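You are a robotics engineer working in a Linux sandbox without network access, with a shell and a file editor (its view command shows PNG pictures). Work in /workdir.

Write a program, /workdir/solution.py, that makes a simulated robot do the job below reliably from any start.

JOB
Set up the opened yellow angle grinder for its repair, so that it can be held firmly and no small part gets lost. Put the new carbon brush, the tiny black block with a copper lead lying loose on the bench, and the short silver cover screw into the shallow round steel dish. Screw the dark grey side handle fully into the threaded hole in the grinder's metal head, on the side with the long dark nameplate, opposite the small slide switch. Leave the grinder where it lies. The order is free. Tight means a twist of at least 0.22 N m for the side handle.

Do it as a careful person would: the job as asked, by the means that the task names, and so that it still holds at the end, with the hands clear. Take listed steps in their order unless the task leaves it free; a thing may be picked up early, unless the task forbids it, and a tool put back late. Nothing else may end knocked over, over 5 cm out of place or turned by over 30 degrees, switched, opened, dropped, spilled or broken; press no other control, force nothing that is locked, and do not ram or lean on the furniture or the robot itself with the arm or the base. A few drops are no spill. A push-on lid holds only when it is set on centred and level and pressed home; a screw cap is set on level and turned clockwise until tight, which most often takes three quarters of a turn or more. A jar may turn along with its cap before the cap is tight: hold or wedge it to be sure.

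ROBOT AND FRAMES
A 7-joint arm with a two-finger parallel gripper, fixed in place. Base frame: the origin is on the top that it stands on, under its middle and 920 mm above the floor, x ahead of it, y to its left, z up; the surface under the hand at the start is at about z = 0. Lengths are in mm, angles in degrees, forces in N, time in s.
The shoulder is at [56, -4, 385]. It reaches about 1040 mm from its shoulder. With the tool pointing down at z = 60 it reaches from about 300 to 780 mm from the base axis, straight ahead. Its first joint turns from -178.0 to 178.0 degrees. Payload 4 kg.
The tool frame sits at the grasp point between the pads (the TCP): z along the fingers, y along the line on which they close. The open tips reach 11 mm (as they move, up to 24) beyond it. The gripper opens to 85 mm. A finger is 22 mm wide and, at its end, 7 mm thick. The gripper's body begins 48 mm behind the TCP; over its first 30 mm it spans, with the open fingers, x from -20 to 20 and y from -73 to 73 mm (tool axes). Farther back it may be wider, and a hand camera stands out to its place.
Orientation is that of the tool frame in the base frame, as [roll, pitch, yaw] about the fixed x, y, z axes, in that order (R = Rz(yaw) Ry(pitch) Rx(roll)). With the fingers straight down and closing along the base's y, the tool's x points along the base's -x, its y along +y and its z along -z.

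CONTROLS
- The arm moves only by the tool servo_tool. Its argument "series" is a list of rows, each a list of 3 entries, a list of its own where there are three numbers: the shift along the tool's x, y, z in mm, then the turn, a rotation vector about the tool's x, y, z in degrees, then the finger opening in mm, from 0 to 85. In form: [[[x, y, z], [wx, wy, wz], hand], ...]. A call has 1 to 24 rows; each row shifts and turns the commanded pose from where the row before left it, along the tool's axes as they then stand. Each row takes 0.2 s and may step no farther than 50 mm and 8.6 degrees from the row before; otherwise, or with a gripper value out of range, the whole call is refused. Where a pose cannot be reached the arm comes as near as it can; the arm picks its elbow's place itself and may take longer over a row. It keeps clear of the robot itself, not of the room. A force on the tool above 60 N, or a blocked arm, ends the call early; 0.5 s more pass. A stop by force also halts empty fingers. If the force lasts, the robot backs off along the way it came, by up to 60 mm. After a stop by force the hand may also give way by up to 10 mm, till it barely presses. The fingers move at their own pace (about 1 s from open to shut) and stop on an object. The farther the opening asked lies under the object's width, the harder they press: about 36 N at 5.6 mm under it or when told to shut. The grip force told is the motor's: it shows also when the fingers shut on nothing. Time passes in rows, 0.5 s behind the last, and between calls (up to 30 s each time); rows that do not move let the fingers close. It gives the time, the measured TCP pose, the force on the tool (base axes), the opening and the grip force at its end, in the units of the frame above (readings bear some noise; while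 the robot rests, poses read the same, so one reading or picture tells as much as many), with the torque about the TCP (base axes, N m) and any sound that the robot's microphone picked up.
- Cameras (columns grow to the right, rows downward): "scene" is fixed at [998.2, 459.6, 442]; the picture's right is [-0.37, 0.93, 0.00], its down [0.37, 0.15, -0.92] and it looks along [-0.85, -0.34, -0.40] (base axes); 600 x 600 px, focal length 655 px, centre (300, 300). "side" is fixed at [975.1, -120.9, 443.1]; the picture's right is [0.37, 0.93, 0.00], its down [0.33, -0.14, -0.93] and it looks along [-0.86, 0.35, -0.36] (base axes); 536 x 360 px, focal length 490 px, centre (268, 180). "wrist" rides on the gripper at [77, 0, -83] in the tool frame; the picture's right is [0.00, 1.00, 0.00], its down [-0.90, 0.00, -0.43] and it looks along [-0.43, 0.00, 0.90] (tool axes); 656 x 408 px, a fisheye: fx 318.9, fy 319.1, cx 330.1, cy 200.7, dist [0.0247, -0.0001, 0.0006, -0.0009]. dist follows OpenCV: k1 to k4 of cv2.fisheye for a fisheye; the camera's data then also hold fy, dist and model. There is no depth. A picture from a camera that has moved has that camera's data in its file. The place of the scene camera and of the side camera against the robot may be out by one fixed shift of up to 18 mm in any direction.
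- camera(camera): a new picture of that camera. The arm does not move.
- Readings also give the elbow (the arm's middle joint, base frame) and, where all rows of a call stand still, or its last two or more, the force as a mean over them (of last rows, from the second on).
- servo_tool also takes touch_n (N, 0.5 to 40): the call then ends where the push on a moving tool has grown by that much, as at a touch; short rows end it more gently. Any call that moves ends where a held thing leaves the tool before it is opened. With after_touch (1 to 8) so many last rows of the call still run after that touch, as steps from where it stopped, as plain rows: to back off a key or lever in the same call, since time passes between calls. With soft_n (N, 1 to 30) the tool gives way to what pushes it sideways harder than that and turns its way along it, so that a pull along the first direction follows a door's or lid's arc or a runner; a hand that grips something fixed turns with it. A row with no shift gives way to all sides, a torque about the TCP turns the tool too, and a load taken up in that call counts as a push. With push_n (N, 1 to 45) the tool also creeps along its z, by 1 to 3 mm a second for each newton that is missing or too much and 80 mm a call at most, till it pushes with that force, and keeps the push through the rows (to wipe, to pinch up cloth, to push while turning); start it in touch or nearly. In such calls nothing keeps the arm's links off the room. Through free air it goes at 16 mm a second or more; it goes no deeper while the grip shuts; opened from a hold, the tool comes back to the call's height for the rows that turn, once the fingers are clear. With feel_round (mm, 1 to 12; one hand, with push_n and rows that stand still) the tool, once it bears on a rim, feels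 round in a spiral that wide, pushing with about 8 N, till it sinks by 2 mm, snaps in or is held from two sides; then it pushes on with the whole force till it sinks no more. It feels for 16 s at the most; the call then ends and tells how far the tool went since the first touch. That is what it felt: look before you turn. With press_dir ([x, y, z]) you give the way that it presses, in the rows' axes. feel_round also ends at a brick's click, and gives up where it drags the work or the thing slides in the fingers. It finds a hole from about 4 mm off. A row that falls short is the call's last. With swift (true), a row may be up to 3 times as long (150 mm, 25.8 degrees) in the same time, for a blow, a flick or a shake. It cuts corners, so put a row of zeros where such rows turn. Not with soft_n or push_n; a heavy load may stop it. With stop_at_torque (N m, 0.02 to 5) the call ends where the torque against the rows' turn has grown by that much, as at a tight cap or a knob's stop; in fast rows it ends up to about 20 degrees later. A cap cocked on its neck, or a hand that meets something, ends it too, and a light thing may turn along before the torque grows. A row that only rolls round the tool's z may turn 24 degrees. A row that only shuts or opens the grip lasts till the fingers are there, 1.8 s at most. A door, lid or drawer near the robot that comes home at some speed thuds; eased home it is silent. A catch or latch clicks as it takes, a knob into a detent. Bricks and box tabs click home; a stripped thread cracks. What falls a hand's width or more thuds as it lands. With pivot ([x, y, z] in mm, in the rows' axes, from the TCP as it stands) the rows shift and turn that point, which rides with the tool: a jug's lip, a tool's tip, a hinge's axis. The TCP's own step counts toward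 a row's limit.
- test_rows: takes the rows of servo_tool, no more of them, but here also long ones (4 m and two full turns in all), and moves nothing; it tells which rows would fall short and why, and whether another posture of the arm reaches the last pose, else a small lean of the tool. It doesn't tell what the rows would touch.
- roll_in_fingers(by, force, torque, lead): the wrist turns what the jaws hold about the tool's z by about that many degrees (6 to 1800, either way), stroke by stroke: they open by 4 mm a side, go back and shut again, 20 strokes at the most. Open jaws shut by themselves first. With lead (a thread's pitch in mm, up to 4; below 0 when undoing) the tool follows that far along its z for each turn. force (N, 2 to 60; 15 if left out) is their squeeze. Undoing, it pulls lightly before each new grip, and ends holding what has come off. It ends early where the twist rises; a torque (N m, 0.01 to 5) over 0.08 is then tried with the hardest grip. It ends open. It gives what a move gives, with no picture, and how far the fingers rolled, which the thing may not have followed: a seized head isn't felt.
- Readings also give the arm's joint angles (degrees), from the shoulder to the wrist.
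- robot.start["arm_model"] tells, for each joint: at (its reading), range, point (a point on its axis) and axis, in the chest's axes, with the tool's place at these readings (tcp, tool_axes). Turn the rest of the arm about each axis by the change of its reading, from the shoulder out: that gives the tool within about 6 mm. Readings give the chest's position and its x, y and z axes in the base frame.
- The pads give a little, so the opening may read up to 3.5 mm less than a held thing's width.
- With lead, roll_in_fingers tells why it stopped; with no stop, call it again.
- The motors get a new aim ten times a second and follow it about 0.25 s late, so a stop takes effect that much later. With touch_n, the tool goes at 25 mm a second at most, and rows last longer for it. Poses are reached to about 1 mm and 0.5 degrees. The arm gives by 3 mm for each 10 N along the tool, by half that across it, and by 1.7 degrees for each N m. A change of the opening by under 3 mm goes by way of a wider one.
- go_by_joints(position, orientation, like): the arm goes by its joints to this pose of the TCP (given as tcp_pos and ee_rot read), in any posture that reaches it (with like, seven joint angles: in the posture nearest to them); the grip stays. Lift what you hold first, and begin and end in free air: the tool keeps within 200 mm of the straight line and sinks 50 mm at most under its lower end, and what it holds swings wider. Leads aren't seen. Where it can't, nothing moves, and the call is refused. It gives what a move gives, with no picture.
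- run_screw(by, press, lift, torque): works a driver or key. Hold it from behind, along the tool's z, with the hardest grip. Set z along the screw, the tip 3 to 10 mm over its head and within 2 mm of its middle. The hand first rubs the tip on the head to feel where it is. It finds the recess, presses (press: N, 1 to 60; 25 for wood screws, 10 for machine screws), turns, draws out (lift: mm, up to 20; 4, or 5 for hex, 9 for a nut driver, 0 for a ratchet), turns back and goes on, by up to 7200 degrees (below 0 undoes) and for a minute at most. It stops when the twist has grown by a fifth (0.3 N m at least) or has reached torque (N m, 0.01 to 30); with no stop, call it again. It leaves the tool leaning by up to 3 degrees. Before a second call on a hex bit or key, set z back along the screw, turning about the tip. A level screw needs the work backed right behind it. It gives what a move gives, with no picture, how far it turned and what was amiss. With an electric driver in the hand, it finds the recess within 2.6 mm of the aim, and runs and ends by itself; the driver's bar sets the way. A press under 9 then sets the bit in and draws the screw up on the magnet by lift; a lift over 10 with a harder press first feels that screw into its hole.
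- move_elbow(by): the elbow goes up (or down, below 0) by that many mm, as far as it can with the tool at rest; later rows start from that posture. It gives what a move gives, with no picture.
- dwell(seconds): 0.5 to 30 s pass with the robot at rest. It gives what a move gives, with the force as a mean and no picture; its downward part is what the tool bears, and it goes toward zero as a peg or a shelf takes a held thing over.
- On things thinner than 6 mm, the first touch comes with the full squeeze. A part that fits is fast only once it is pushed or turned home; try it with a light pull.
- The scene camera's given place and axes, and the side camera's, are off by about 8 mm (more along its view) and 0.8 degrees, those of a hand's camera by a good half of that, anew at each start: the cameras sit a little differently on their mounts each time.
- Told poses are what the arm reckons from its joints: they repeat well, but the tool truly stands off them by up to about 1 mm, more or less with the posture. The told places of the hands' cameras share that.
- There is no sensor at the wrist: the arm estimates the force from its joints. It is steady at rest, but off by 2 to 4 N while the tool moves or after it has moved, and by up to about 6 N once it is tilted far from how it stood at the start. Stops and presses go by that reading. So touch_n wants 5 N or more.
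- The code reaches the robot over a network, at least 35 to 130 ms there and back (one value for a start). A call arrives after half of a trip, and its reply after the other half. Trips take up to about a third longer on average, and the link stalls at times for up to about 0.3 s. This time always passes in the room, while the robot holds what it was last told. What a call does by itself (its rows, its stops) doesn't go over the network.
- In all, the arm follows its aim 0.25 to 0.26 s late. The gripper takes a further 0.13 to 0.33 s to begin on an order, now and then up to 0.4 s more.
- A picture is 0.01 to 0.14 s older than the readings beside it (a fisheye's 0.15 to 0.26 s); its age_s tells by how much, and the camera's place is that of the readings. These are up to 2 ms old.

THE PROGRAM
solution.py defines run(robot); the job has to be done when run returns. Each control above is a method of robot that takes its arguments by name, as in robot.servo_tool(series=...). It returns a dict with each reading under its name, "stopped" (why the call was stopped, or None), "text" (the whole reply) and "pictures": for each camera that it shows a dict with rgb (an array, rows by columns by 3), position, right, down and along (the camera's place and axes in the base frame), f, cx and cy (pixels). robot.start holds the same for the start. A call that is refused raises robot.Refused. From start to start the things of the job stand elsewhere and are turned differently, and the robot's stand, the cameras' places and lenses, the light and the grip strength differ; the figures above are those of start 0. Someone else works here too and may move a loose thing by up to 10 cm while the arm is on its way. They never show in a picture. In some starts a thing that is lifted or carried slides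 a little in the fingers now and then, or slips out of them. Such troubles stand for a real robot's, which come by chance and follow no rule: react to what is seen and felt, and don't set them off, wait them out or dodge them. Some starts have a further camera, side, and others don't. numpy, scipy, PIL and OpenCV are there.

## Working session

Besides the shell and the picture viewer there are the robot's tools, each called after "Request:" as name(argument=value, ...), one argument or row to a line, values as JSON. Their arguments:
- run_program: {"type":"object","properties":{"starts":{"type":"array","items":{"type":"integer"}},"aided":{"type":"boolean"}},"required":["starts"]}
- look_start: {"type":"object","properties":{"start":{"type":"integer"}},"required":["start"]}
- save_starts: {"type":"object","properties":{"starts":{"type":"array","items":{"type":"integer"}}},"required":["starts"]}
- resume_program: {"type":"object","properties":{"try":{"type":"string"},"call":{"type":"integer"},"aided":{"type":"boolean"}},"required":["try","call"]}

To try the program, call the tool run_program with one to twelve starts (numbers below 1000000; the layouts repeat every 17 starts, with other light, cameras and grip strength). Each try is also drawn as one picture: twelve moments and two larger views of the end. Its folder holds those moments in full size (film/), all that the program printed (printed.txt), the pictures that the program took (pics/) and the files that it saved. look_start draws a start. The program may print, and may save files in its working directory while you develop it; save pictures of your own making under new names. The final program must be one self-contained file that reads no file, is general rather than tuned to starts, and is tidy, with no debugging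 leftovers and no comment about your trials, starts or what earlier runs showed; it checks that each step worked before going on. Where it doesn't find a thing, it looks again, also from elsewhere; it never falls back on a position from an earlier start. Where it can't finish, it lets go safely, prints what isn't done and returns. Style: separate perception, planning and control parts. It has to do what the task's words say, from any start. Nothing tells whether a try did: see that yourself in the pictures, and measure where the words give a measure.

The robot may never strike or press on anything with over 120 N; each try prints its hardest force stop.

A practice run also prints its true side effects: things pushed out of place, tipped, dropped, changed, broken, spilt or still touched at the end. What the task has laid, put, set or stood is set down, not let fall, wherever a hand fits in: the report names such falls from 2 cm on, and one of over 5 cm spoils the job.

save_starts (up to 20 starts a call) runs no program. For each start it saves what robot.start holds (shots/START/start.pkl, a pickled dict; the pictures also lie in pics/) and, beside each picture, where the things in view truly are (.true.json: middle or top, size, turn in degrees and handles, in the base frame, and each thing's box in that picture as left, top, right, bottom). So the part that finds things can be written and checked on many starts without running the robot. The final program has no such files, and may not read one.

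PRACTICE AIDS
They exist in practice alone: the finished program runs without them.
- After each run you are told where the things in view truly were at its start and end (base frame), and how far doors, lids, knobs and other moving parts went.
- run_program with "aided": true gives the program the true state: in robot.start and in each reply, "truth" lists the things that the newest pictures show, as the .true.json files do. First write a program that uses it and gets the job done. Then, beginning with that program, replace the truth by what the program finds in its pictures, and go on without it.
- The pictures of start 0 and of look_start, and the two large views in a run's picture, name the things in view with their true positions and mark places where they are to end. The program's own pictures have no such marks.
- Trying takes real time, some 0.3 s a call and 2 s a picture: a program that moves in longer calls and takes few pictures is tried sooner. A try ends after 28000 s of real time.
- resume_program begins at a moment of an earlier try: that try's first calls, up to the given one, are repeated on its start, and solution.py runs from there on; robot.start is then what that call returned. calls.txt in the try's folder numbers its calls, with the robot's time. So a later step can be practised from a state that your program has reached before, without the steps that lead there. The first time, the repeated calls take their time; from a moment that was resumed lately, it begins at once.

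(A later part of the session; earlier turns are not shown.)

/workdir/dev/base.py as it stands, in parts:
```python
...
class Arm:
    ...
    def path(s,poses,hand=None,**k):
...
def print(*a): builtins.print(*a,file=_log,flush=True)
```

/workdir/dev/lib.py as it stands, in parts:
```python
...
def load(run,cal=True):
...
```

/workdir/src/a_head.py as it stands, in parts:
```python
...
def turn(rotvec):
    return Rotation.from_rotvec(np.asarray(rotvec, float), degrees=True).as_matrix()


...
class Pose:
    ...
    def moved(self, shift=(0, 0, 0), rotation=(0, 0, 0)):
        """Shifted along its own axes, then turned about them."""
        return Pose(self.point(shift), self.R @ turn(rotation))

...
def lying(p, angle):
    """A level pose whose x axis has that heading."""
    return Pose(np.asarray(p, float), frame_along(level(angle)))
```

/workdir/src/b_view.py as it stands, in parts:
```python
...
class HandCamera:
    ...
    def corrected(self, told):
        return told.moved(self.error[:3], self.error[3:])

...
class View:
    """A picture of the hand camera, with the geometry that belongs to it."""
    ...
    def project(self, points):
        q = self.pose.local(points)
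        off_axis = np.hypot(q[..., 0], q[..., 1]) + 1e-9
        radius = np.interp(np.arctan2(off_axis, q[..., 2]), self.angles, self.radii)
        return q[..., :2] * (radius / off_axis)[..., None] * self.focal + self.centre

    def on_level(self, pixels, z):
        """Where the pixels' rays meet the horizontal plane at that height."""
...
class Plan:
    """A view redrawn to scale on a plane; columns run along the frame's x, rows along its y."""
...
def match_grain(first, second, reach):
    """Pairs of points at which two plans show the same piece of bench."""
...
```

View /workdir/dev/m.png

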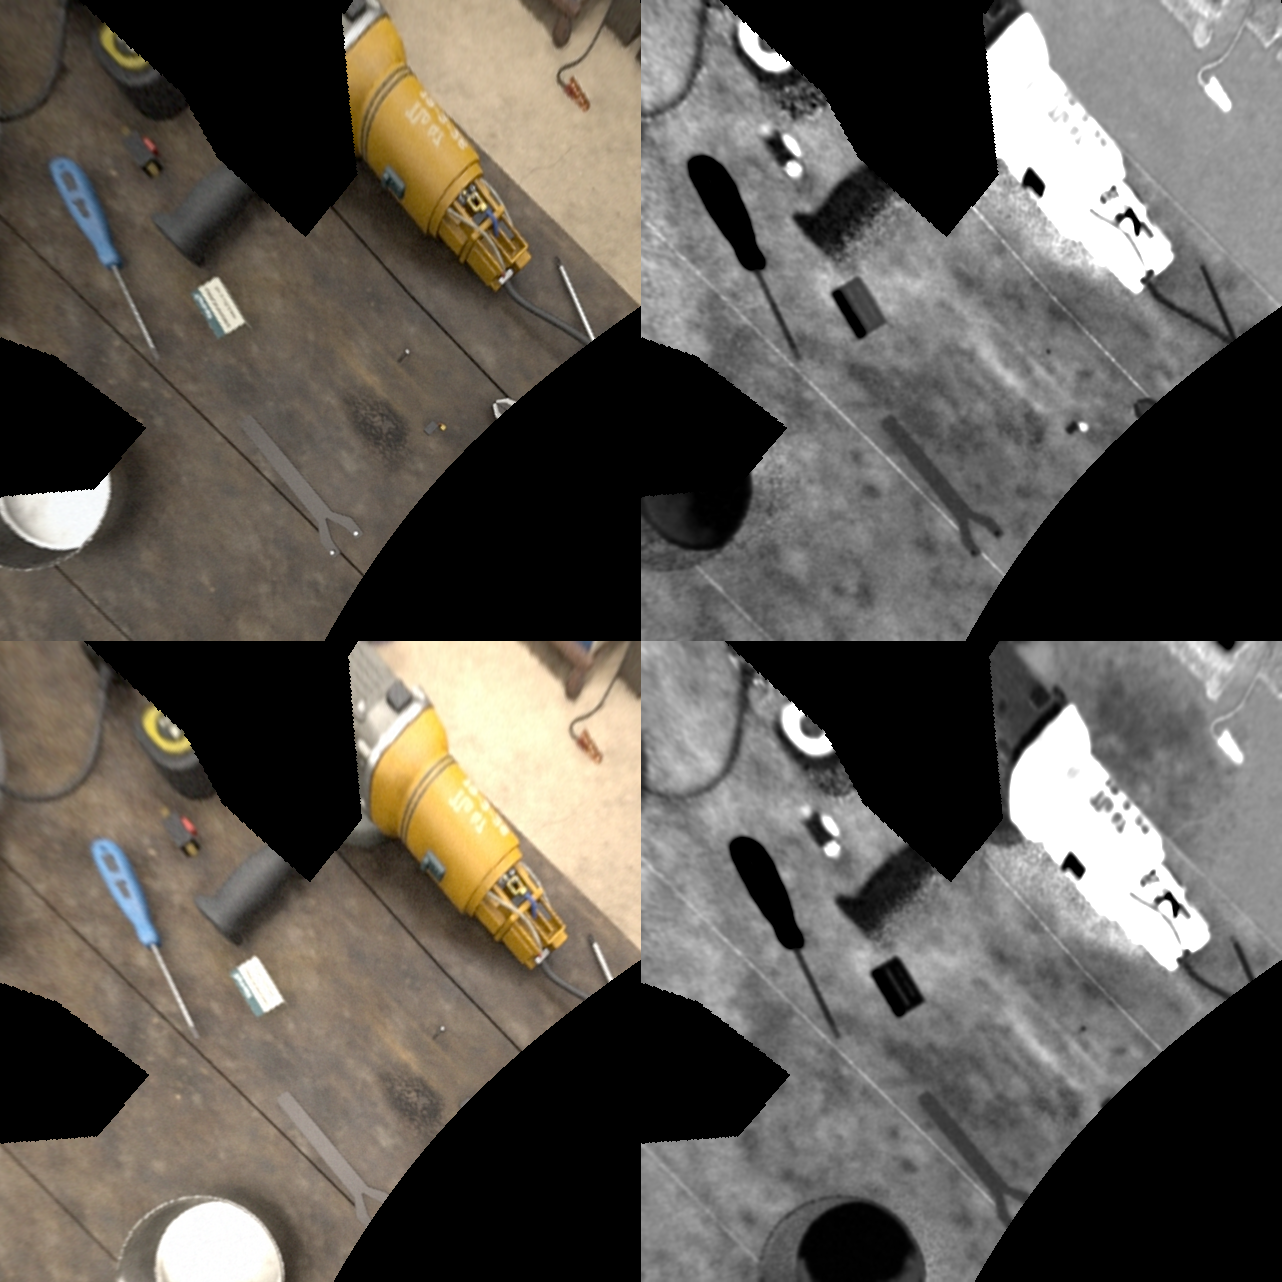

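```bash
cd /workdir; cat > dev/t3.py <<'E'
exec(open('dev/lib.py').read())
sys.path.insert(0,'dev');import kin
def axes(q):
    R=np.eye(3);t=np.zeros(3);o=[];A=[]
    for i in range(7):
        o.append(R@kin.P[i]+t+kin.CH);A.append(R@kin.A[i])
        r=turn(kin.A[i]*(q[i]-kin.M['at'][i]));t=t+R@(kin.P[i]-r@kin.P[i]);R=R@r
    return np.array(o),np.array(A)
for r in sys.argv[1:]:
    S,cam=load(r)
    S=[s for s in S if s['tag'].split()[0] in ('calib','survey','mid','dish','grinder','hover') and 'handle' not in s['tag']]
    views=[s['v'] for s in S];spot=np.array([420,270,0.]);n=len(views);AX=[axes(s['q']) for s in S]
    plans = [Plan(view, lying(spot, 0), 220, 0.8) for view in views];M=[]
    for i, j in combinations(range(n), 2):
        pairs = match_grain(plans[i], plans[j], 5)[::3]
        if len(pairs)>3: M.append((i, views[i].project(pairs[:, 0]),j, views[j].project(pairs[:, 1])))
    T0=[v.told for v in views];e0=cam.error.copy()
    for sj,sp in ((0,0),(1,0),(0,1),(1,.3)):
        sp_=np.r_[5,5,5,.5,.5,.5,np.ones(7)*.1*max(sj,1e-5),np.tile([.3,.3,.3,.05,.05,.05],n)*sp if sp else []]
        def mis(y):
            x=y*sp_;cam.error=x[:6]
            for k,v in enumerate(views):
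                o,A=AX[k];w=A*x[6:13,None]
                v.told=Pose(T0[k].p+np.radians(np.cross(w,T0[k].p-o).sum(0)),turn(w.sum(0))@T0[k].R)
                if sp: v.told=v.told.moved(x[13+6*k:16+6*k],x[16+6*k:19+6*k])
                v.__dict__['_p']=cam.corrected(v.told)
            return np.r_[np.concatenate([views[b].project(views[a].on_level(pa, 0))-pb for a, pa, b, pb in M]).ravel(),.2*y]
        old=View.pose;View.pose=property(lambda s:s._p)
        f=least_squares(mis,np.r_[e0/sp_[:6],np.zeros(len(sp_)-6)],loss='soft_l1',f_scale=.25,max_nfev=15);x=f.x*sp_
        View.pose=old
        print(r[-7:],sj,sp,x[:6],x[6:13],np.median(abs(f.fun)).round(3),x[13:].reshape(n,6).std(0) if sp else '')
E
python3 dev/t3.py runs/010_start{4,8,12,14}
```

```text
_start4 0 0 [ 2.84  0.66 -2.37 -0.   -0.03 -0.03] [-0.  0.  0. -0. -0.  0.  0.] 0.383 
_start4 1 0 [-2.77  1.27 -1.81  0.07  1.83 -4.05] [-2.16 -0.1   0.05  0.11 -0.01 -0.04 -4.47] 0.335 
_start4 0 1 [ 2.78  1.5  -2.65  0.15 -0.04  0.02] [ 0.  0.  0. -0. -0.  0. -0.] 0.165 [0.67 0.38 0.25 0.04 0.06 0.06]
_start4 1 0.3 [ 2.85  1.51 -2.26  0.18 -0.05  0.  ] [ 0.   -0.04  0.02  0.09 -0.    0.   -0.  ] 0.168 [0.48 0.35 0.15 0.02 0.04 0.04]
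_start8 0 0 [ 2.49  3.64  6.   -0.24  0.12 -0.25] [ 0.  0.  0.  0.  0. -0.  0.] 0.415 
_start8 1 0 [-0.27  3.96  6.3  -0.21  1.17 -2.55] [-2.89 -0.07  0.08  0.1   0.03 -0.03 -2.6 ] 0.33 
_start8 0 1 [ 3.12  3.93  6.21 -0.19  0.04 -0.2 ] [ 0.  0.  0. -0. -0. -0.  0.] 0.23 [0.32 0.42 0.19 0.11 0.08 0.03]
_start8 1 0.3 [ 3.26  3.94  6.51 -0.17 -0.01 -0.18] [-0.   -0.03  0.1   0.08  0.03  0.    0.  ] 0.236 [0.15 0.28 0.14 0.04 0.04 0.03]
start12 0 0 [ 1.57 -1.07  4.32 -0.07 -0.25 -0.3 ] [ 0.  0.  0.  0. -0.  0. -0.] 0.424 
start12 1 0 [12.87  1.38  5.55  0.05 -3.96  7.42] [ 2.27 -0.03  0.04  0.08 -0.02  0.02  8.52] 0.379 
start12 0 1 [ 1.78 -0.37  4.3   0.04 -0.31 -0.34] [ 0.  0.  0.  0.  0. -0. -0.] 0.132 [0.47 0.45 0.3  0.07 0.07 0.13]
start12 1 0.3 [ 1.81 -0.34  4.25  0.05 -0.31 -0.34] [ 0.    0.03  0.02  0.02 -0.02 -0.02  0.01] 0.135 [0.38 0.31 0.24 0.04 0.07 0.13]
start14 0 0 [-2.4  -1.86 -4.94 -0.34  0.51 -0.25] [-0.  0.  0.  0.  0.  0. -0.] 0.583 
start14 1 0 [-2.03 -1.43 -4.26 -0.26  0.52 -0.46] [-2.83 -0.18  0.1   0.26  0.03 -0.12 -0.27] 0.412 
start14 0 1 [-1.64 -0.49 -4.62 -0.18  0.39 -0.22] [ 0. -0.  0. -0.  0.  0.  0.] 0.238 [0.33 0.48 0.22 0.08 0.07 0.07]
start14 1 0.3 [-1.58 -0.24 -5.02 -0.1   0.38 -0.24] [ 0.    0.03  0.02  0.09 -0.02  0.03  0.01] 0.242 [0.32 0.41 0.16 0.02 0.04 0.03]
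```

```bash
cd /workdir && ls . dev src runs && cat src/a_head.py src/b_view.py
```

```text
.:
dev
pics
runs
shots
solution.py
src
start0

dev:
base.py
cam.py
crop.py
e1.py
e2.py
e3.py
e4.py
e5.py
e6.py
kin.py
lib.py
m.png
mont.py
ov.py
ov_scene0.png
ov_scene1.png
ov_wrist0.png
ov_wrist1.png
t.py
t2.py
t3.py

runs:
002_start0
003_start0
004_start0
005_start0
006_start0
007_start0
008_start0
009_start12
009_start14
010_start12
010_start14
010_start4
010_start8

src:
a_head.py
b_view.py
"""Set up the angle grinder for its repair.

The carbon brush and the cover screw go into the steel dish, and the side
handle is screwed into the grinder's head. Lengths are in mm, angles in degrees.
"""
from dataclasses import dataclass
from itertools import combinations, product

import cv2
import numpy as np
from scipy import ndimage
from scipy.optimize import least_squares
from scipy.spatial.transform import Rotation

# ------------------------------------------------------------------ geometry

UP = np.array([0.0, 0.0, 1.0])


class Failure(Exception):
    """A step of the job could not be done."""


def unit(v):
    return v / np.linalg.norm(v, axis=-1, keepdims=True)


def wrap(angle, period=360.0):
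    return (angle + period / 2) % period - period / 2


def turn(rotvec):
    return Rotation.from_rotvec(np.asarray(rotvec, float), degrees=True).as_matrix()


def rotvec(matrix):
    return Rotation.from_matrix(matrix).as_rotvec(degrees=True)


def level(angle):
    """The horizontal unit vector with that heading."""
    return np.array([np.cos(np.radians(angle)), np.sin(np.radians(angle)), 0.0])


def heading(v):
    return np.degrees(np.arctan2(v[1], v[0]))


def at_height(p, z):
    return np.array([p[0], p[1], z], float)


def apart(p, q):
    """Horizontal distance."""
    return np.hypot(p[0] - q[0], p[1] - q[1])


def frame_along(axis):
    """Columns: the axis, the level direction to its left, and the one above it."""
    left = unit(np.cross(UP, axis))
    return np.column_stack([axis, left, np.cross(axis, left)])


@dataclass
class Pose:
    p: np.ndarray
    R: np.ndarray

    def __matmul__(self, other):
        return Pose(self.point(other.p), self.R @ other.R)

    def inverse(self):
        return Pose(-self.R.T @ self.p, self.R.T)

    def point(self, local):
        return self.p + np.asarray(local, float) @ self.R.T

    def local(self, point):
        return (np.asarray(point, float) - self.p) @ self.R

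    def shifted(self, by):
        """Shifted along the base axes."""
        return Pose(self.p + by, self.R)

    def moved(self, shift=(0, 0, 0), rotation=(0, 0, 0)):
        """Shifted along its own axes, then turned about them."""
        return Pose(self.point(shift), self.R @ turn(rotation))

    @property
    def axis(self):
        return self.R[:, 0]


def lying(p, angle):
    """A level pose whose x axis has that heading."""
    return Pose(np.asarray(p, float), frame_along(level(angle)))


# ------------------------------------------------------- perception: cameras


class HandCamera:
    """The fisheye on the gripper: its told mount and the error of that mount."""

    def __init__(self, told_mount):
        self.told_mount = told_mount
        self.error = np.zeros(6)

    def corrected(self, told):
        return told.moved(self.error[:3], self.error[3:])

    @property
    def mount(self):
        return self.corrected(self.told_mount)


def told_pose(picture):
    axes = np.column_stack([picture[name] for name in ("right", "down", "along")])
    return Pose(np.array(picture["position"], float), Rotation.from_matrix(axes).as_matrix())


class View:
    """A picture of the hand camera, with the geometry that belongs to it."""

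    def __init__(self, picture, camera, opening):
        self.camera = camera
        self.told = told_pose(picture)
        self.log = np.log(np.asarray(picture["rgb"], np.float32) + 8)
        self.focal = np.array([picture["f"], picture.get("fy", picture["f"])])
        self.centre = np.array([picture["cx"], picture["cy"]]) - 0.5
        self.angles = np.linspace(0, 1.6, 400)
        self.radii = self.angles * np.polyval([*picture["dist"][::-1], 1], self.angles ** 2)
        self.clear = self._unobstructed(opening)

    @property
    def pose(self):
        return self.camera.corrected(self.told)

    @property
    def tool(self):
        return self.told @ self.camera.told_mount.inverse()

    def project(self, points):
        q = self.pose.local(points)
        off_axis = np.hypot(q[..., 0], q[..., 1]) + 1e-9
        radius = np.interp(np.arctan2(off_axis, q[..., 2]), self.angles, self.radii)
        return q[..., :2] * (radius / off_axis)[..., None] * self.focal + self.centre

    def on_level(self, pixels, z):
        """Where the pixels' rays meet the horizontal plane at that height."""
        q = (pixels - self.centre) / self.focal
        radius = np.hypot(q[..., :1], q[..., 1:]) + 1e-9
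        angle = np.interp(radius, self.radii, self.angles)
        pose = self.pose
        rays = np.concatenate([q * np.sin(angle) / radius, np.cos(angle)], -1) @ pose.R.T
        return pose.p + rays * (z - pose.p[2]) / rays[..., 2:]

    def sample(self, pixels):
        """Log colours at a 2-D array of pixels, and which of them show the room."""
        pixels = np.ascontiguousarray(pixels, np.float32)
        colours = cv2.remap(self.log, pixels, None, cv2.INTER_CUBIC,
                            borderMode=cv2.BORDER_REPLICATE)
        return colours, cv2.remap(self.clear, pixels, None, cv2.INTER_NEAREST) > 0

    def _unobstructed(self, opening):
        rows, cols = self.log.shape[:2]
        clear = np.zeros((rows, cols), np.uint8)
        cv2.circle(clear, tuple(map(int, self.centre)), int(1.08 * self.focal[0]), 1, -1)
        clear[[0, 1, -2, -1]] = clear[:, [0, 1, -2, -1]] = 0
        pad, tip = opening / 2 - 5, 30 - 13 * (opening / 85) ** 2
        for side in (-1, 1):
            finger = (-16, 16), (side * pad, side * (pad + 24)), (-30, tip)
            links = (-24, 24), (side * (pad - 12), side * (pad + 46)), (-80, tip - 44)
            for box in finger, links:
                pixels = self.project(self.tool.point(list(product(*box))))
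                cv2.fillConvexPoly(clear, cv2.convexHull(pixels.astype(np.int32)), 0)
        clear[-22:] = 0
        return clear


class Plan:
    """A view redrawn to scale on a plane; columns run along the frame's x, rows along its y."""

    def __init__(self, view, frame, half, scale):
        self.frame, self.scale = frame, scale
        self.middle = int(half / scale)
        cells = np.indices((2 * self.middle + 1,) * 2)[::-1].transpose(1, 2, 0)
        self.log, self.seen = view.sample(view.project(self.point(cells)))
        self.grey = self.log.mean(-1)

    def point(self, cells):
        flat = (np.asarray(cells, float) - self.middle) * self.scale
        return self.frame.p + flat @ self.frame.R[:, :2].T

    def blur(self, image, width):
        return cv2.GaussianBlur(image, (0, 0), width / self.scale)


def peak_offset(before, peak, after):
    """Where the parabola through three samples has its top."""
    return 0.5 * (before - after) / np.minimum(before - 2 * peak + after, -1e-9)


def match_grain(first, second, reach):
    """Pairs of points at which two plans show the same piece of bench."""
    size, slack = 32, int(reach / first.scale)
    a, b = (np.clip(plan.blur(plan.grey, 0.7) - plan.blur(plan.grey, 4), -0.1, 0.1)
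            for plan in (first, second))
    corners = range(slack, len(a) - size - slack, 24)
    pairs = []
    for row, col in product(corners, corners):
        patch = np.s_[row:row + size, col:col + size]
        if not (first.seen[patch].all() and second.seen[patch].all()):
            continue
        if np.ptp(first.log[patch], axis=(0, 1)).max() > 1.3:
            continue
        area = b[row - slack:row + size + slack, col - slack:col + size + slack]
        score = cv2.matchTemplate(area, a[patch], cv2.TM_CCOEFF_NORMED)
        _, best, _, (x, y) = cv2.minMaxLoc(score)
        if best > 0.6 and 0 < x < 2 * slack and 0 < y < 2 * slack:
            cell = np.array([col, row]) + (size - 1) / 2
            shift = [x - slack + peak_offset(*score[y, x - 1:x + 2]),
                     y - slack + peak_offset(*score[y - 1:y + 2, x])]
            pairs.append([first.point(cell), second.point(cell + shift)])
    return np.array(pairs).reshape(-1, 2, 3)


def calibrate(camera, views, spot):
    """Find the mount's error: with it, all views agree on the bench's grain round the spot."""
    spread = np.array([5, 5, 5, 0.5, 0.5, 0.5])
    for reach in (24, 4):
        plans = [Plan(view, lying(spot, 0), 200, 0.8) for view in views]
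        matches = []
        for i, j in combinations(range(len(views)), 2):
            pairs = match_grain(plans[i], plans[j], reach)
            matches.append((views[i], views[i].project(pairs[:, 0]),
                            views[j], views[j].project(pairs[:, 1])))

        def misfit(error):
            camera.error = error
            gaps = [b.project(a.on_level(pa, 0)) - pb for a, pa, b, pb in matches]
            return np.append(np.concatenate(gaps), 0.3 * error / spread)

        for loss, scale in ("soft_l1", 1.0), ("cauchy", 0.3):
            fit = least_squares(misfit, camera.error, loss=loss, f_scale=scale, x_scale=spread)
            camera.error = fit.x
    gaps = np.abs(fit.fun[:-6])
    DEBUG("calib", camera.error, len(gaps), np.median(gaps))
    return len(gaps) > 100 and np.median(gaps) < 0.6
```

```bash
cd /workdir && cat dev/lib.py dev/base.py dev/e6.py
```

```text
import glob,pickle,sys,time,os
import numpy as np
np.set_printoptions(precision=2,suppress=True,linewidth=200)
def DEBUG(*a):
    if VERB[0]: print('   ',*[round(float(x),3) if isinstance(x,(float,np.floating)) else x for x in a])
VERB=[True]
for f in sorted(glob.glob('/workdir/src/*.py')): exec(compile(open(f).read(),f,'exec'))
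def load(run,cal=True):
    S=pickle.load(open(run+'/shots.pkl','rb'))
    S=[s for s in S if 'dist' in s['pic']]
    ms=[Pose(s['p'],s['R']).inverse()@told_pose(s['pic']) for s in S]
    cam=HandCamera(Pose(np.mean([m.p for m in ms],0),Rotation.from_matrix([m.R for m in ms]).mean().as_matrix()))
    for s in S:
        s['v']=View(s['pic'],cam,s['width']);s['T']={t['name']:t for t in s['truth'] or []}
    if cal:
        if os.path.exists(run+'/cal.npy'): cam.error=np.load(run+'/cal.npy')
        elif 'cal' in S[-1]: cam.error=S[-1]['cal']
        else:
            calibrate(cam,[s['v'] for s in S if s['tag']=='calib'],np.array([400,270,0.]));np.save(run+'/cal.npy',cam.error)
    return S,cam
def rgb(log,g=.75): return (255*(np.clip(np.exp(log)-8,0,255)/255)**g).astype(np.uint8)[...,::-1].copy()
def sheet(ims,nc,sz=None,name='dev/m.png'):
    if sz: ims=[cv2.resize(i,(sz,int(sz*i.shape[0]/i.shape[1])),interpolation=cv2.INTER_CUBIC if sz>i.shape[1] else cv2.INTER_AREA) for i in ims]
    ims=[i if i.ndim==3 else np.dstack([i]*3) for i in ims]
    while len(ims)%nc: ims.append(ims[0]*0)
    cv2.imwrite(name,np.vstack([np.hstack(ims[i:i+nc]) for i in range(0,len(ims),nc)]))
import pickle
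import numpy as np
from scipy.spatial.transform import Rotation as Ro
np.set_printoptions(precision=2,suppress=True,linewidth=200)
def down(psi):
    c,s=np.cos(np.radians(psi)),np.sin(np.radians(psi));return np.array([[c,s,0],[s,-c,0],[0,0,-1.]])
def rot(v): return Ro.from_rotvec(np.array(v,float),degrees=True).as_matrix()
def tr(r,*ns): return [(t['centre'],t['yaw'],t['tilt']) for n in ns for t in r.get('truth',[]) if t['name']==n]
def az(p): return np.degrees(np.arctan2(p[1],p[0]-60))
class Arm:
    def __init__(s,robot):
        s.r=robot;s.take(robot.start);s.sync();s.hand=85;s.shots=[]
    def sync(s): s.p,s.R=s.mp,s.mR
    def take(s,r):
        s.last=r;s.mp=np.array(r['tcp_pos']);s.mR=Ro.from_euler('xyz',r['ee_rot'],degrees=True).as_matrix()
        ex=[l for l in r['text'].split('\n') if l.split(':')[0] not in ('time_s','tcp_pos','ee_rot','force','wrist_torque','width','grasp_force','joint angles','elbow',"joints allow a turn about the tool's z of",'chest position','chest axes','mean force')]
        if ex and 'as much as was asked' not in ex[0] or len(ex)>1: print('   >>',ex)
        return r
    def show(s,tag='',B=np.eye(3)):
        r=s.last;print(tag,'t',r['time_s'],'e',(s.mp-s.p)@B,Ro.from_matrix(s.mR@s.R.T).as_rotvec(degrees=True)@B,'F',np.array(r['force'])@B,'T',np.array(r['wrist_torque'])@B,'w',r['width'],r['grasp_force'],'q',np.round(r['joint angles']).astype(int),(r['stopped'] or '')[:20])
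    def path(s,poses,hand=None,**k):
        if hand is not None: s.hand=hand
        for i in range(0,len(poses),24):
            rows=[]
            for q,Q in poses[i:i+24]:
                v=np.round(s.R.T@(q-s.p),1);w=np.round(Ro.from_matrix(s.R.T@Q).as_rotvec(degrees=True),1);rows.append([v.tolist(),w.tolist(),s.hand]);s.p,s.R=s.p+s.R@v,s.R@rot(w)
            r=s.take(s.r.servo_tool(series=rows,**k))
            if r['stopped']: s.sync();break
        return r
    def move(s,p,R=None,hand=None,step=40,turn=7.5,**k):
        R=s.R if R is None else R;p=np.array(p,float)
        w=Ro.from_matrix(s.R.T@R).as_rotvec(degrees=True)
        n=max(1,int(np.ceil(max(np.linalg.norm(p-s.p)/step,np.linalg.norm(w)/turn))))
        return s.path([(s.p+(p-s.p)*i/n,s.R@rot(w*i/n)) for i in range(1,n+1)],hand,**k)
    def travel(s,p,R,hand=None,step=40,turn=7.5,still=1):
        p=np.array(p,float);wrap=lambda a:(a+180)%360-180
        yaw=lambda R:np.degrees(np.arctan2(R[1,1],R[0,1]))+90
        dpsi=az(p)+wrap(yaw(R)-az(p))-az(s.p)-wrap(yaw(s.R)-az(s.p))
        w=Ro.from_matrix((rot([0,0,dpsi])@s.R).T@R).as_rotvec(degrees=True)
        n=max(1,int(np.ceil(max(np.linalg.norm(p-s.p)/step,(abs(dpsi)+np.linalg.norm(w))/turn))))
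        P=[(s.p+(p-s.p)*i/n,rot([0,0,dpsi*i/n])@s.R@rot(w*i/n)) for i in range(1,n+1)]
        return s.path(P+P[-1:]*still,hand)
    def swing(s,c,d,ang,adv=0,turn=6,**k):
        n=int(np.ceil(abs(ang)/turn));P=[]
        for i in range(1,n+1):
            Q=rot(d*ang*i/n);P.append((c+Q@(s.p-c)+d*adv*i/n,Q@s.R))
        return s.path(P,**k)
    def joints(s,p,R,like=None):
        k={} if like is None else dict(like=like)
        r=s.take(s.r.go_by_joints(position=list(map(float,p)),orientation=Ro.from_matrix(R).as_euler('xyz',degrees=True).tolist(),**k))
        s.p,s.R=np.array(p,float),R
        return r
    def grip(s,w,n=1):
        s.hand=w;return s.take(s.r.servo_tool(series=[[[0,0,0],[0,0,0],w]]*n))
    def shot(s,tag='',cam='wrist'):
        r=s.r.camera(camera=cam)
        if 'tcp_pos' in r: s.take(r)
        s.shots.append(dict(tag=tag,p=s.mp,R=s.mR,cp=s.p,cR=s.R,pic=r['pictures'][cam],truth=r.get('truth'),width=s.last['width'],q=s.last['joint angles']));return r
    def save(s): pickle.dump(s.shots,open('shots.pkl','wb'))
import builtins
_log=open('log.txt','w')
def print(*a): builtins.print(*a,file=_log,flush=True)
CAM=np.array([77,0,-83.7])
def hand(psi,lean=0): return down(psi)@rot([0,lean,0])
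def run(robot):
    a=Arm(robot);T={}
    def upd(r):
        for t in r.get('truth',[]):
            if 'yaw' in t:
                o=T.get(t['name'])
                if o and np.linalg.norm(np.subtract(o['centre'],t['centre']))>3: print('   MOVED',t['name'],o['centre'],'->',t['centre'],t['yaw'],t['tilt'],'tcp',a.mp,'t',a.last['time_s'])
                T[t['name']]=t
    def shot(tag): upd(a.shot(tag))
    def C(n): return np.array(T[n]['centre'])
    def cam(o,R,tag):
        a.travel(np.array(o)-R@CAM,R);shot(tag)
        if np.linalg.norm(a.mp-a.p)>2: a.show('OFF '+tag)
    upd(robot.start);Z=np.array([0,0,1.])
    try:
        for i,z in enumerate((-25,20,65)):
            p=np.array([60+430*np.cos(np.radians(z)),430*np.sin(np.radians(z)),310])
            if i==0: a.joints(p,hand(z,25),[z,10,0,105,0,40,0]);a.grip(85)
            else: a.travel(p,hand(z,25))
            shot('survey')
        a.show('survey')
        c=np.array([400,270,0.])
        for psi,lean,h,off in ((130,0,230,90),(40,25,240,0),(-50,0,230,90),(-50,40,260,-60),(40,-5,320,150)):
            cam(c+Z*h+down(psi)[:,0]*off,hand(psi,lean),'calib')
        D=C('steel parts dish');cam([*(D[:2]+down(az(D))[:2,0]*60),260],hand(az(D),10),'dish')
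        for k,(n,psi) in enumerate((('new carbon brush',-45),('cover screw',-45))):
            for attempt in range(3):
                c=C(n);cam([c[0],c[1],240],hand(az(c),25),'mid '+n)
                for j in range(3):
                    c=C(n);psi=az(c)+(T[n]['yaw']+90-az(c)+90)%180-90
                    a.travel([c[0],c[1],125],hand(psi));a.travel([c[0],c[1],50],hand(psi),26);shot('hover '+n)
                    if np.linalg.norm(C(n)-c)<3: break
                a.travel([c[0],c[1],30],hand(psi),step=10);shot('low '+n);a.show('low')
                a.move([c[0],c[1],19],step=1.2,touch_n=5);a.show('touch');print(a.mp)
                a.move(a.p+Z*1.5);a.show('up');print(a.mp)
                a.grip(0);a.show('grip');print(a.mp);shot('grip '+n)
                a.travel([c[0],c[1],100],a.R,step=20);a.show('lift');shot('lift '+n)
                D=C('steel parts dish');R=hand(az(D));spot=lambda D:D*[1,1,0]+R[:,0]*12+R[:,1]*(20 if k else -20)
                a.travel(spot(D)+Z*100,R,step=30);a.show('over');shot('overdish '+n)
                if a.last['width']<1.5: continue
                D=C('steel parts dish');a.travel(spot(D)+Z*100,R);a.travel(spot(D)+Z*36,R,step=20)
                a.move(spot(D)+Z*20,step=1.5,touch_n=5);a.show('set');print(a.mp)
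                a.move(a.p+Z*1.5);a.grip(20);a.travel(spot(D)+Z*100,R,step=20);a.grip(85);shot('placed '+n);a.travel(spot(D)+Z*140,R)
                break
        G=C('angle grinder');cam([G[0]-20,G[1]-20,290],hand(-45,25),'grinder')
        u=np.array([.7071,-.7071,0]);v=np.array([.7071,.7071,0]);H=C('side handle thread')+u*3.5
        cam(H+u*170+Z*170,hand(-45,-10),'face')
        for s in (-40,40): cam(H+u*165+Z*70+v*s,hand(-45,-30),'face')
        a.show('face')
        a.travel(H+u*90+Z*110,hand(-45));a.travel(H+u*90+Z*110,hand(135,20))
        for s in (-35,35): cam(H+u*65+Z*115+v*s,hand(135,35),'slant')
        a.show('slant')
        for s in (35,-35,0): cam(H+u*28+Z*100+v*s,hand(135,12),'graze')
        a.show('graze')
        a.travel(H+u*90+Z*110,hand(135,12))
        n='side handle';c=C(n);cam([c[0],c[1],260],hand(-45,25),'mid '+n)
        for j in range(3):
            c=C(n);psi=-45+(T[n]['yaw']+90+45+90)%180-90;g=c-down(psi)[:,0]*6
            a.travel(g+Z*110,hand(psi,12),60);a.travel(g+Z*60,a.R);shot('hover '+n)
            if np.linalg.norm(C(n)-c)<3: break
        a.travel(g+Z*5,a.R,46,step=15);shot('low '+n);a.show('low');a.grip(0);a.show('grip');shot('grip '+n)
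        a.travel(g+Z*70,a.R,step=20);a.show('lift');shot('held')
        a.travel(g+Z*120,hand(135,12),step=20);a.show('turned');shot('held')
        if a.last['width']<20: return
        a.travel(H+u*80+Z*90,a.R,step=25);a.travel(H+u*80+Z*5,a.R,step=20);a.show('front');shot('front')
        a.travel(H+u*70+Z*5,a.R,step=5);shot('front')
    finally: a.save()
```

```bash
cd /workdir && cat dev/mont.py dev/crop.py dev/kin.py; cat dev/t3.py; python3 -c "
import pickle
for r in ('010_start4','002_start0','008_start0'):
    S=pickle.load(open('runs/%s/shots.pkl'%r,'rb'));print(r,[(i,s['tag']) for i,s in enumerate(S)])
"; rm -f dev/m.png; python3 dev/mont.py runs/010_start4 "[0,1,2,8,9,10]" 2 1
```

```text
import sys,pickle,cv2,numpy as np
S=pickle.load(open(sys.argv[1]+'/shots.pkl','rb'));idx=eval(sys.argv[2]);nc=int(sys.argv[3]) if len(sys.argv)>3 else 3
sc=float(sys.argv[4]) if len(sys.argv)>4 else 1
ims=[]
for i in idx:
    im=S[i]['pic']['rgb'][...,::-1].copy()
    if im.shape[:2]!=(408,656):
        k=min(408/im.shape[0],656/im.shape[1]);im=cv2.resize(im,None,fx=k,fy=k);o=np.zeros((408,656,3),np.uint8);o[:im.shape[0],:im.shape[1]]=im[:408,:656];im=o
    im=cv2.resize(im,None,fx=sc,fy=sc,interpolation=cv2.INTER_CUBIC if sc>1 else cv2.INTER_AREA)
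    cv2.putText(im,f"{i} {S[i]['tag']}",(5,20),0,.6,(0,255,0),2);ims.append(im)
while len(ims)%nc: ims.append(ims[0]*0)
cv2.imwrite('dev/m.png',np.vstack([np.hstack(ims[i:i+nc]) for i in range(0,len(ims),nc)]))
import sys,pickle,cv2,numpy as np
# crop.py run "[(i,cx,cy,half),...]" ncol size
S=pickle.load(open(sys.argv[1]+'/shots.pkl','rb'));idx=eval(sys.argv[2]);nc=int(sys.argv[3]);sz=int(sys.argv[4])
ims=[]
for i,x,y,h in idx:
    im=cv2.getRectSubPix(S[i]['pic']['rgb'][...,::-1].copy(),(2*h,2*h),(x-.5,y-.5))
    im=cv2.resize(im,(sz,sz),interpolation=cv2.INTER_CUBIC)
    im=(255*(im/255.)**.75).astype(np.uint8)
    cv2.putText(im,f"{i} {S[i]['tag']}",(5,20),0,.5,(0,255,0),1);ims.append(im)
while len(ims)%nc: ims.append(ims[0]*0)
cv2.imwrite('dev/m.png',np.vstack([np.hstack(ims[i:i+nc]) for i in range(0,len(ims),nc)]))
import pickle,numpy as np
from scipy.spatial.transform import Rotation as Ro
from scipy.optimize import least_squares
d=pickle.load(open('/workdir/shots/0/start.pkl','rb'));M=d['arm_model'];CH=np.array(d['chest position'])
P=np.array(M['point']);A=np.array(M['axis']);A/=np.linalg.norm(A,axis=1)[:,None];RG=np.array(M['range'])
def fk(q,pts=False):
    R=np.eye(3);t=np.zeros(3);o=[]
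    for i in range(7):
        o.append(R@P[i]+t+CH)
        r=Ro.from_rotvec(A[i]*np.radians(q[i]-M['at'][i])).as_matrix()
        t=t+R@(P[i]-r@P[i]);R=R@r
    if pts: return o
    return R@np.array(M['tcp'])+t+CH,R@np.array(M['tool_axes']).T
def ik(p,R,q0,w=1e-2):
    q0=np.clip(q0,RG[:,0]+.1,RG[:,1]-.1)
    def f(q):
        a,b=fk(q);return np.r_[a-p,300*Ro.from_matrix(b@R.T).as_rotvec(),w*(q-q0)]
    r=least_squares(f,q0,bounds=(RG[:,0],RG[:,1]));return r.x,np.linalg.norm(r.fun[:6])
def down(psi):
    c,s=np.cos(np.radians(psi)),np.sin(np.radians(psi));return np.array([[c,s,0],[s,-c,0],[0,0,-1.]])
if __name__=='__main__':
    np.set_printoptions(precision=0,suppress=True)
    for s in (1,6,14):
        e=pickle.load(open(f'/workdir/shots/{s}/start.pkl','rb'));print(fk(e['joint angles'])[0],e['tcp_pos'])
    dd=np.array([-.707,.707,0])
    for H in ([475,-21,58],[511,14,58]):
        p=np.array(H)-dd*90
        R=down(135)@Ro.from_rotvec([0,np.pi/2,0]).as_matrix()
        print('axial',R[:,2],min(ik(p,R,np.random.uniform(RG[:,0],RG[:,1]))[1] for _ in range(5)))
        for psi,lean in ((135,0),(135,25),(-45,0)):
            print(H,psi,lean)
            p=np.array(H)-dd*65
            R0=down(psi)@Ro.from_rotvec([0,np.radians(lean),0]).as_matrix()
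            q0=min((ik(p,R0,np.array([-8,45,0,90,0,45,j])) for j in (-130,0,130)),key=lambda r:r[1]+abs(r[0][2])*.01)[0]
            for sg in (1,-1):
                q=q0
                for a in range(0,91,15):
                    q,e=ik(p,Ro.from_rotvec(dd*np.radians(sg*a)).as_matrix()@R0,q)
                    if a%30==0: print('  ',sg*a,q,round(e,1))
exec(open('dev/lib.py').read())
sys.path.insert(0,'dev');import kin
def axes(q):
    R=np.eye(3);t=np.zeros(3);o=[];A=[]
    for i in range(7):
        o.append(R@kin.P[i]+t+kin.CH);A.append(R@kin.A[i])
        r=turn(kin.A[i]*(q[i]-kin.M['at'][i]));t=t+R@(kin.P[i]-r@kin.P[i]);R=R@r
    return np.array(o),np.array(A)
for r in sys.argv[1:]:
    S,cam=load(r)
    S=[s for s in S if s['tag'].split()[0] in ('calib','survey','mid','dish','grinder','hover') and 'handle' not in s['tag']]
    views=[s['v'] for s in S];spot=np.array([420,270,0.]);n=len(views);AX=[axes(s['q']) for s in S]
    plans = [Plan(view, lying(spot, 0), 220, 0.8) for view in views];M=[]
    for i, j in combinations(range(n), 2):
        pairs = match_grain(plans[i], plans[j], 5)[::3]
        if len(pairs)>3: M.append((i, views[i].project(pairs[:, 0]),j, views[j].project(pairs[:, 1])))
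    T0=[v.told for v in views];e0=cam.error.copy()
    for sj,sp in ((0,0),(1,0),(0,1),(1,.3)):
        sp_=np.r_[5,5,5,.5,.5,.5,np.ones(7)*.1*max(sj,1e-5),np.tile([.3,.3,.3,.05,.05,.05],n)*sp if sp else []]
        def mis(y):
            x=y*sp_;cam.error=x[:6]
            for k,v in enumerate(views):
                o,A=AX[k];w=A*x[6:13,None]
                v.told=Pose(T0[k].p+np.radians(np.cross(w,T0[k].p-o).sum(0)),turn(w.sum(0))@T0[k].R)
                if sp: v.told=v.told.moved(x[13+6*k:16+6*k],x[16+6*k:19+6*k])
                v.__dict__['_p']=cam.corrected(v.told)
            return np.r_[np.concatenate([views[b].project(views[a].on_level(pa, 0))-pb for a, pa, b, pb in M]).ravel(),.2*y]
        old=View.pose;View.pose=property(lambda s:s._p)
        f=least_squares(mis,np.r_[e0/sp_[:6],np.zeros(len(sp_)-6)],loss='soft_l1',f_scale=.25,max_nfev=15);x=f.x*sp_
        View.pose=old
        print(r[-7:],sj,sp,x[:6],x[6:13],np.median(abs(f.fun)).round(3),x[13:].reshape(n,6).std(0) if sp else '')
010_start4 [(0, 'survey'), (1, 'survey'), (2, 'survey'), (3, 'calib'), (4, 'calib'), (5, 'calib'), (6, 'calib'), (7, 'calib'), (8, 'dish'), (9, 'mid new carbon brush'), (10, 'hover new carbon brush'), (11, 'low new carbon brush'), (12, 'grip new carbon brush'), (13, 'lift new carbon brush'), (14, 'overdish new carbon brush'), (15, 'placed new carbon brush'), (16, 'mid cover screw'), (17, 'hover cover screw'), (18, 'low cover screw'), (19, 'grip cover screw'), (20, 'lift cover screw'), (21, 'overdish cover screw'), (22, 'placed cover screw'), (23, 'grinder'), (24, 'face'), (25, 'face'), (26, 'face'), (27, 'slant'), (28, 'slant'), (29, 'graze'), (30, 'graze'), (31, 'graze'), (32, 'mid side handle'), (33, 'hover side handle'), (34, 'low side handle'), (35, 'grip side handle'),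 (36, 'held'), (37, 'held')]
002_start0 [(0, 'over'), (1, 'over'), (2, 'over'), (3, 'dish'), (4, 'dish'), (5, 'small'), (6, 'brush'), (7, 'brush'), (8, 'screw'), (9, 'screw'), (10, 'handle'), (11, 'handle'), (12, 'grinder'), (13, 'grinder'), (14, 'hole'), (15, 'hole'), (16, 'grinder'), (17, 'grinder'), (18, 'grinder'), (19, 'grinder'), (20, 'ext'), (21, 'ext')]
008_start0 [(0, 'free0'), (1, 'free1'), (2, 'free2'), (3, 'free3'), (4, 'free4'), (5, 'free5'), (6, 'free6'), (7, 'free7'), (8, 'free8'), (9, 'free9'), (10, 'free10'), (11, 'free11'), (12, 'tight'), (13, 'open')]
```

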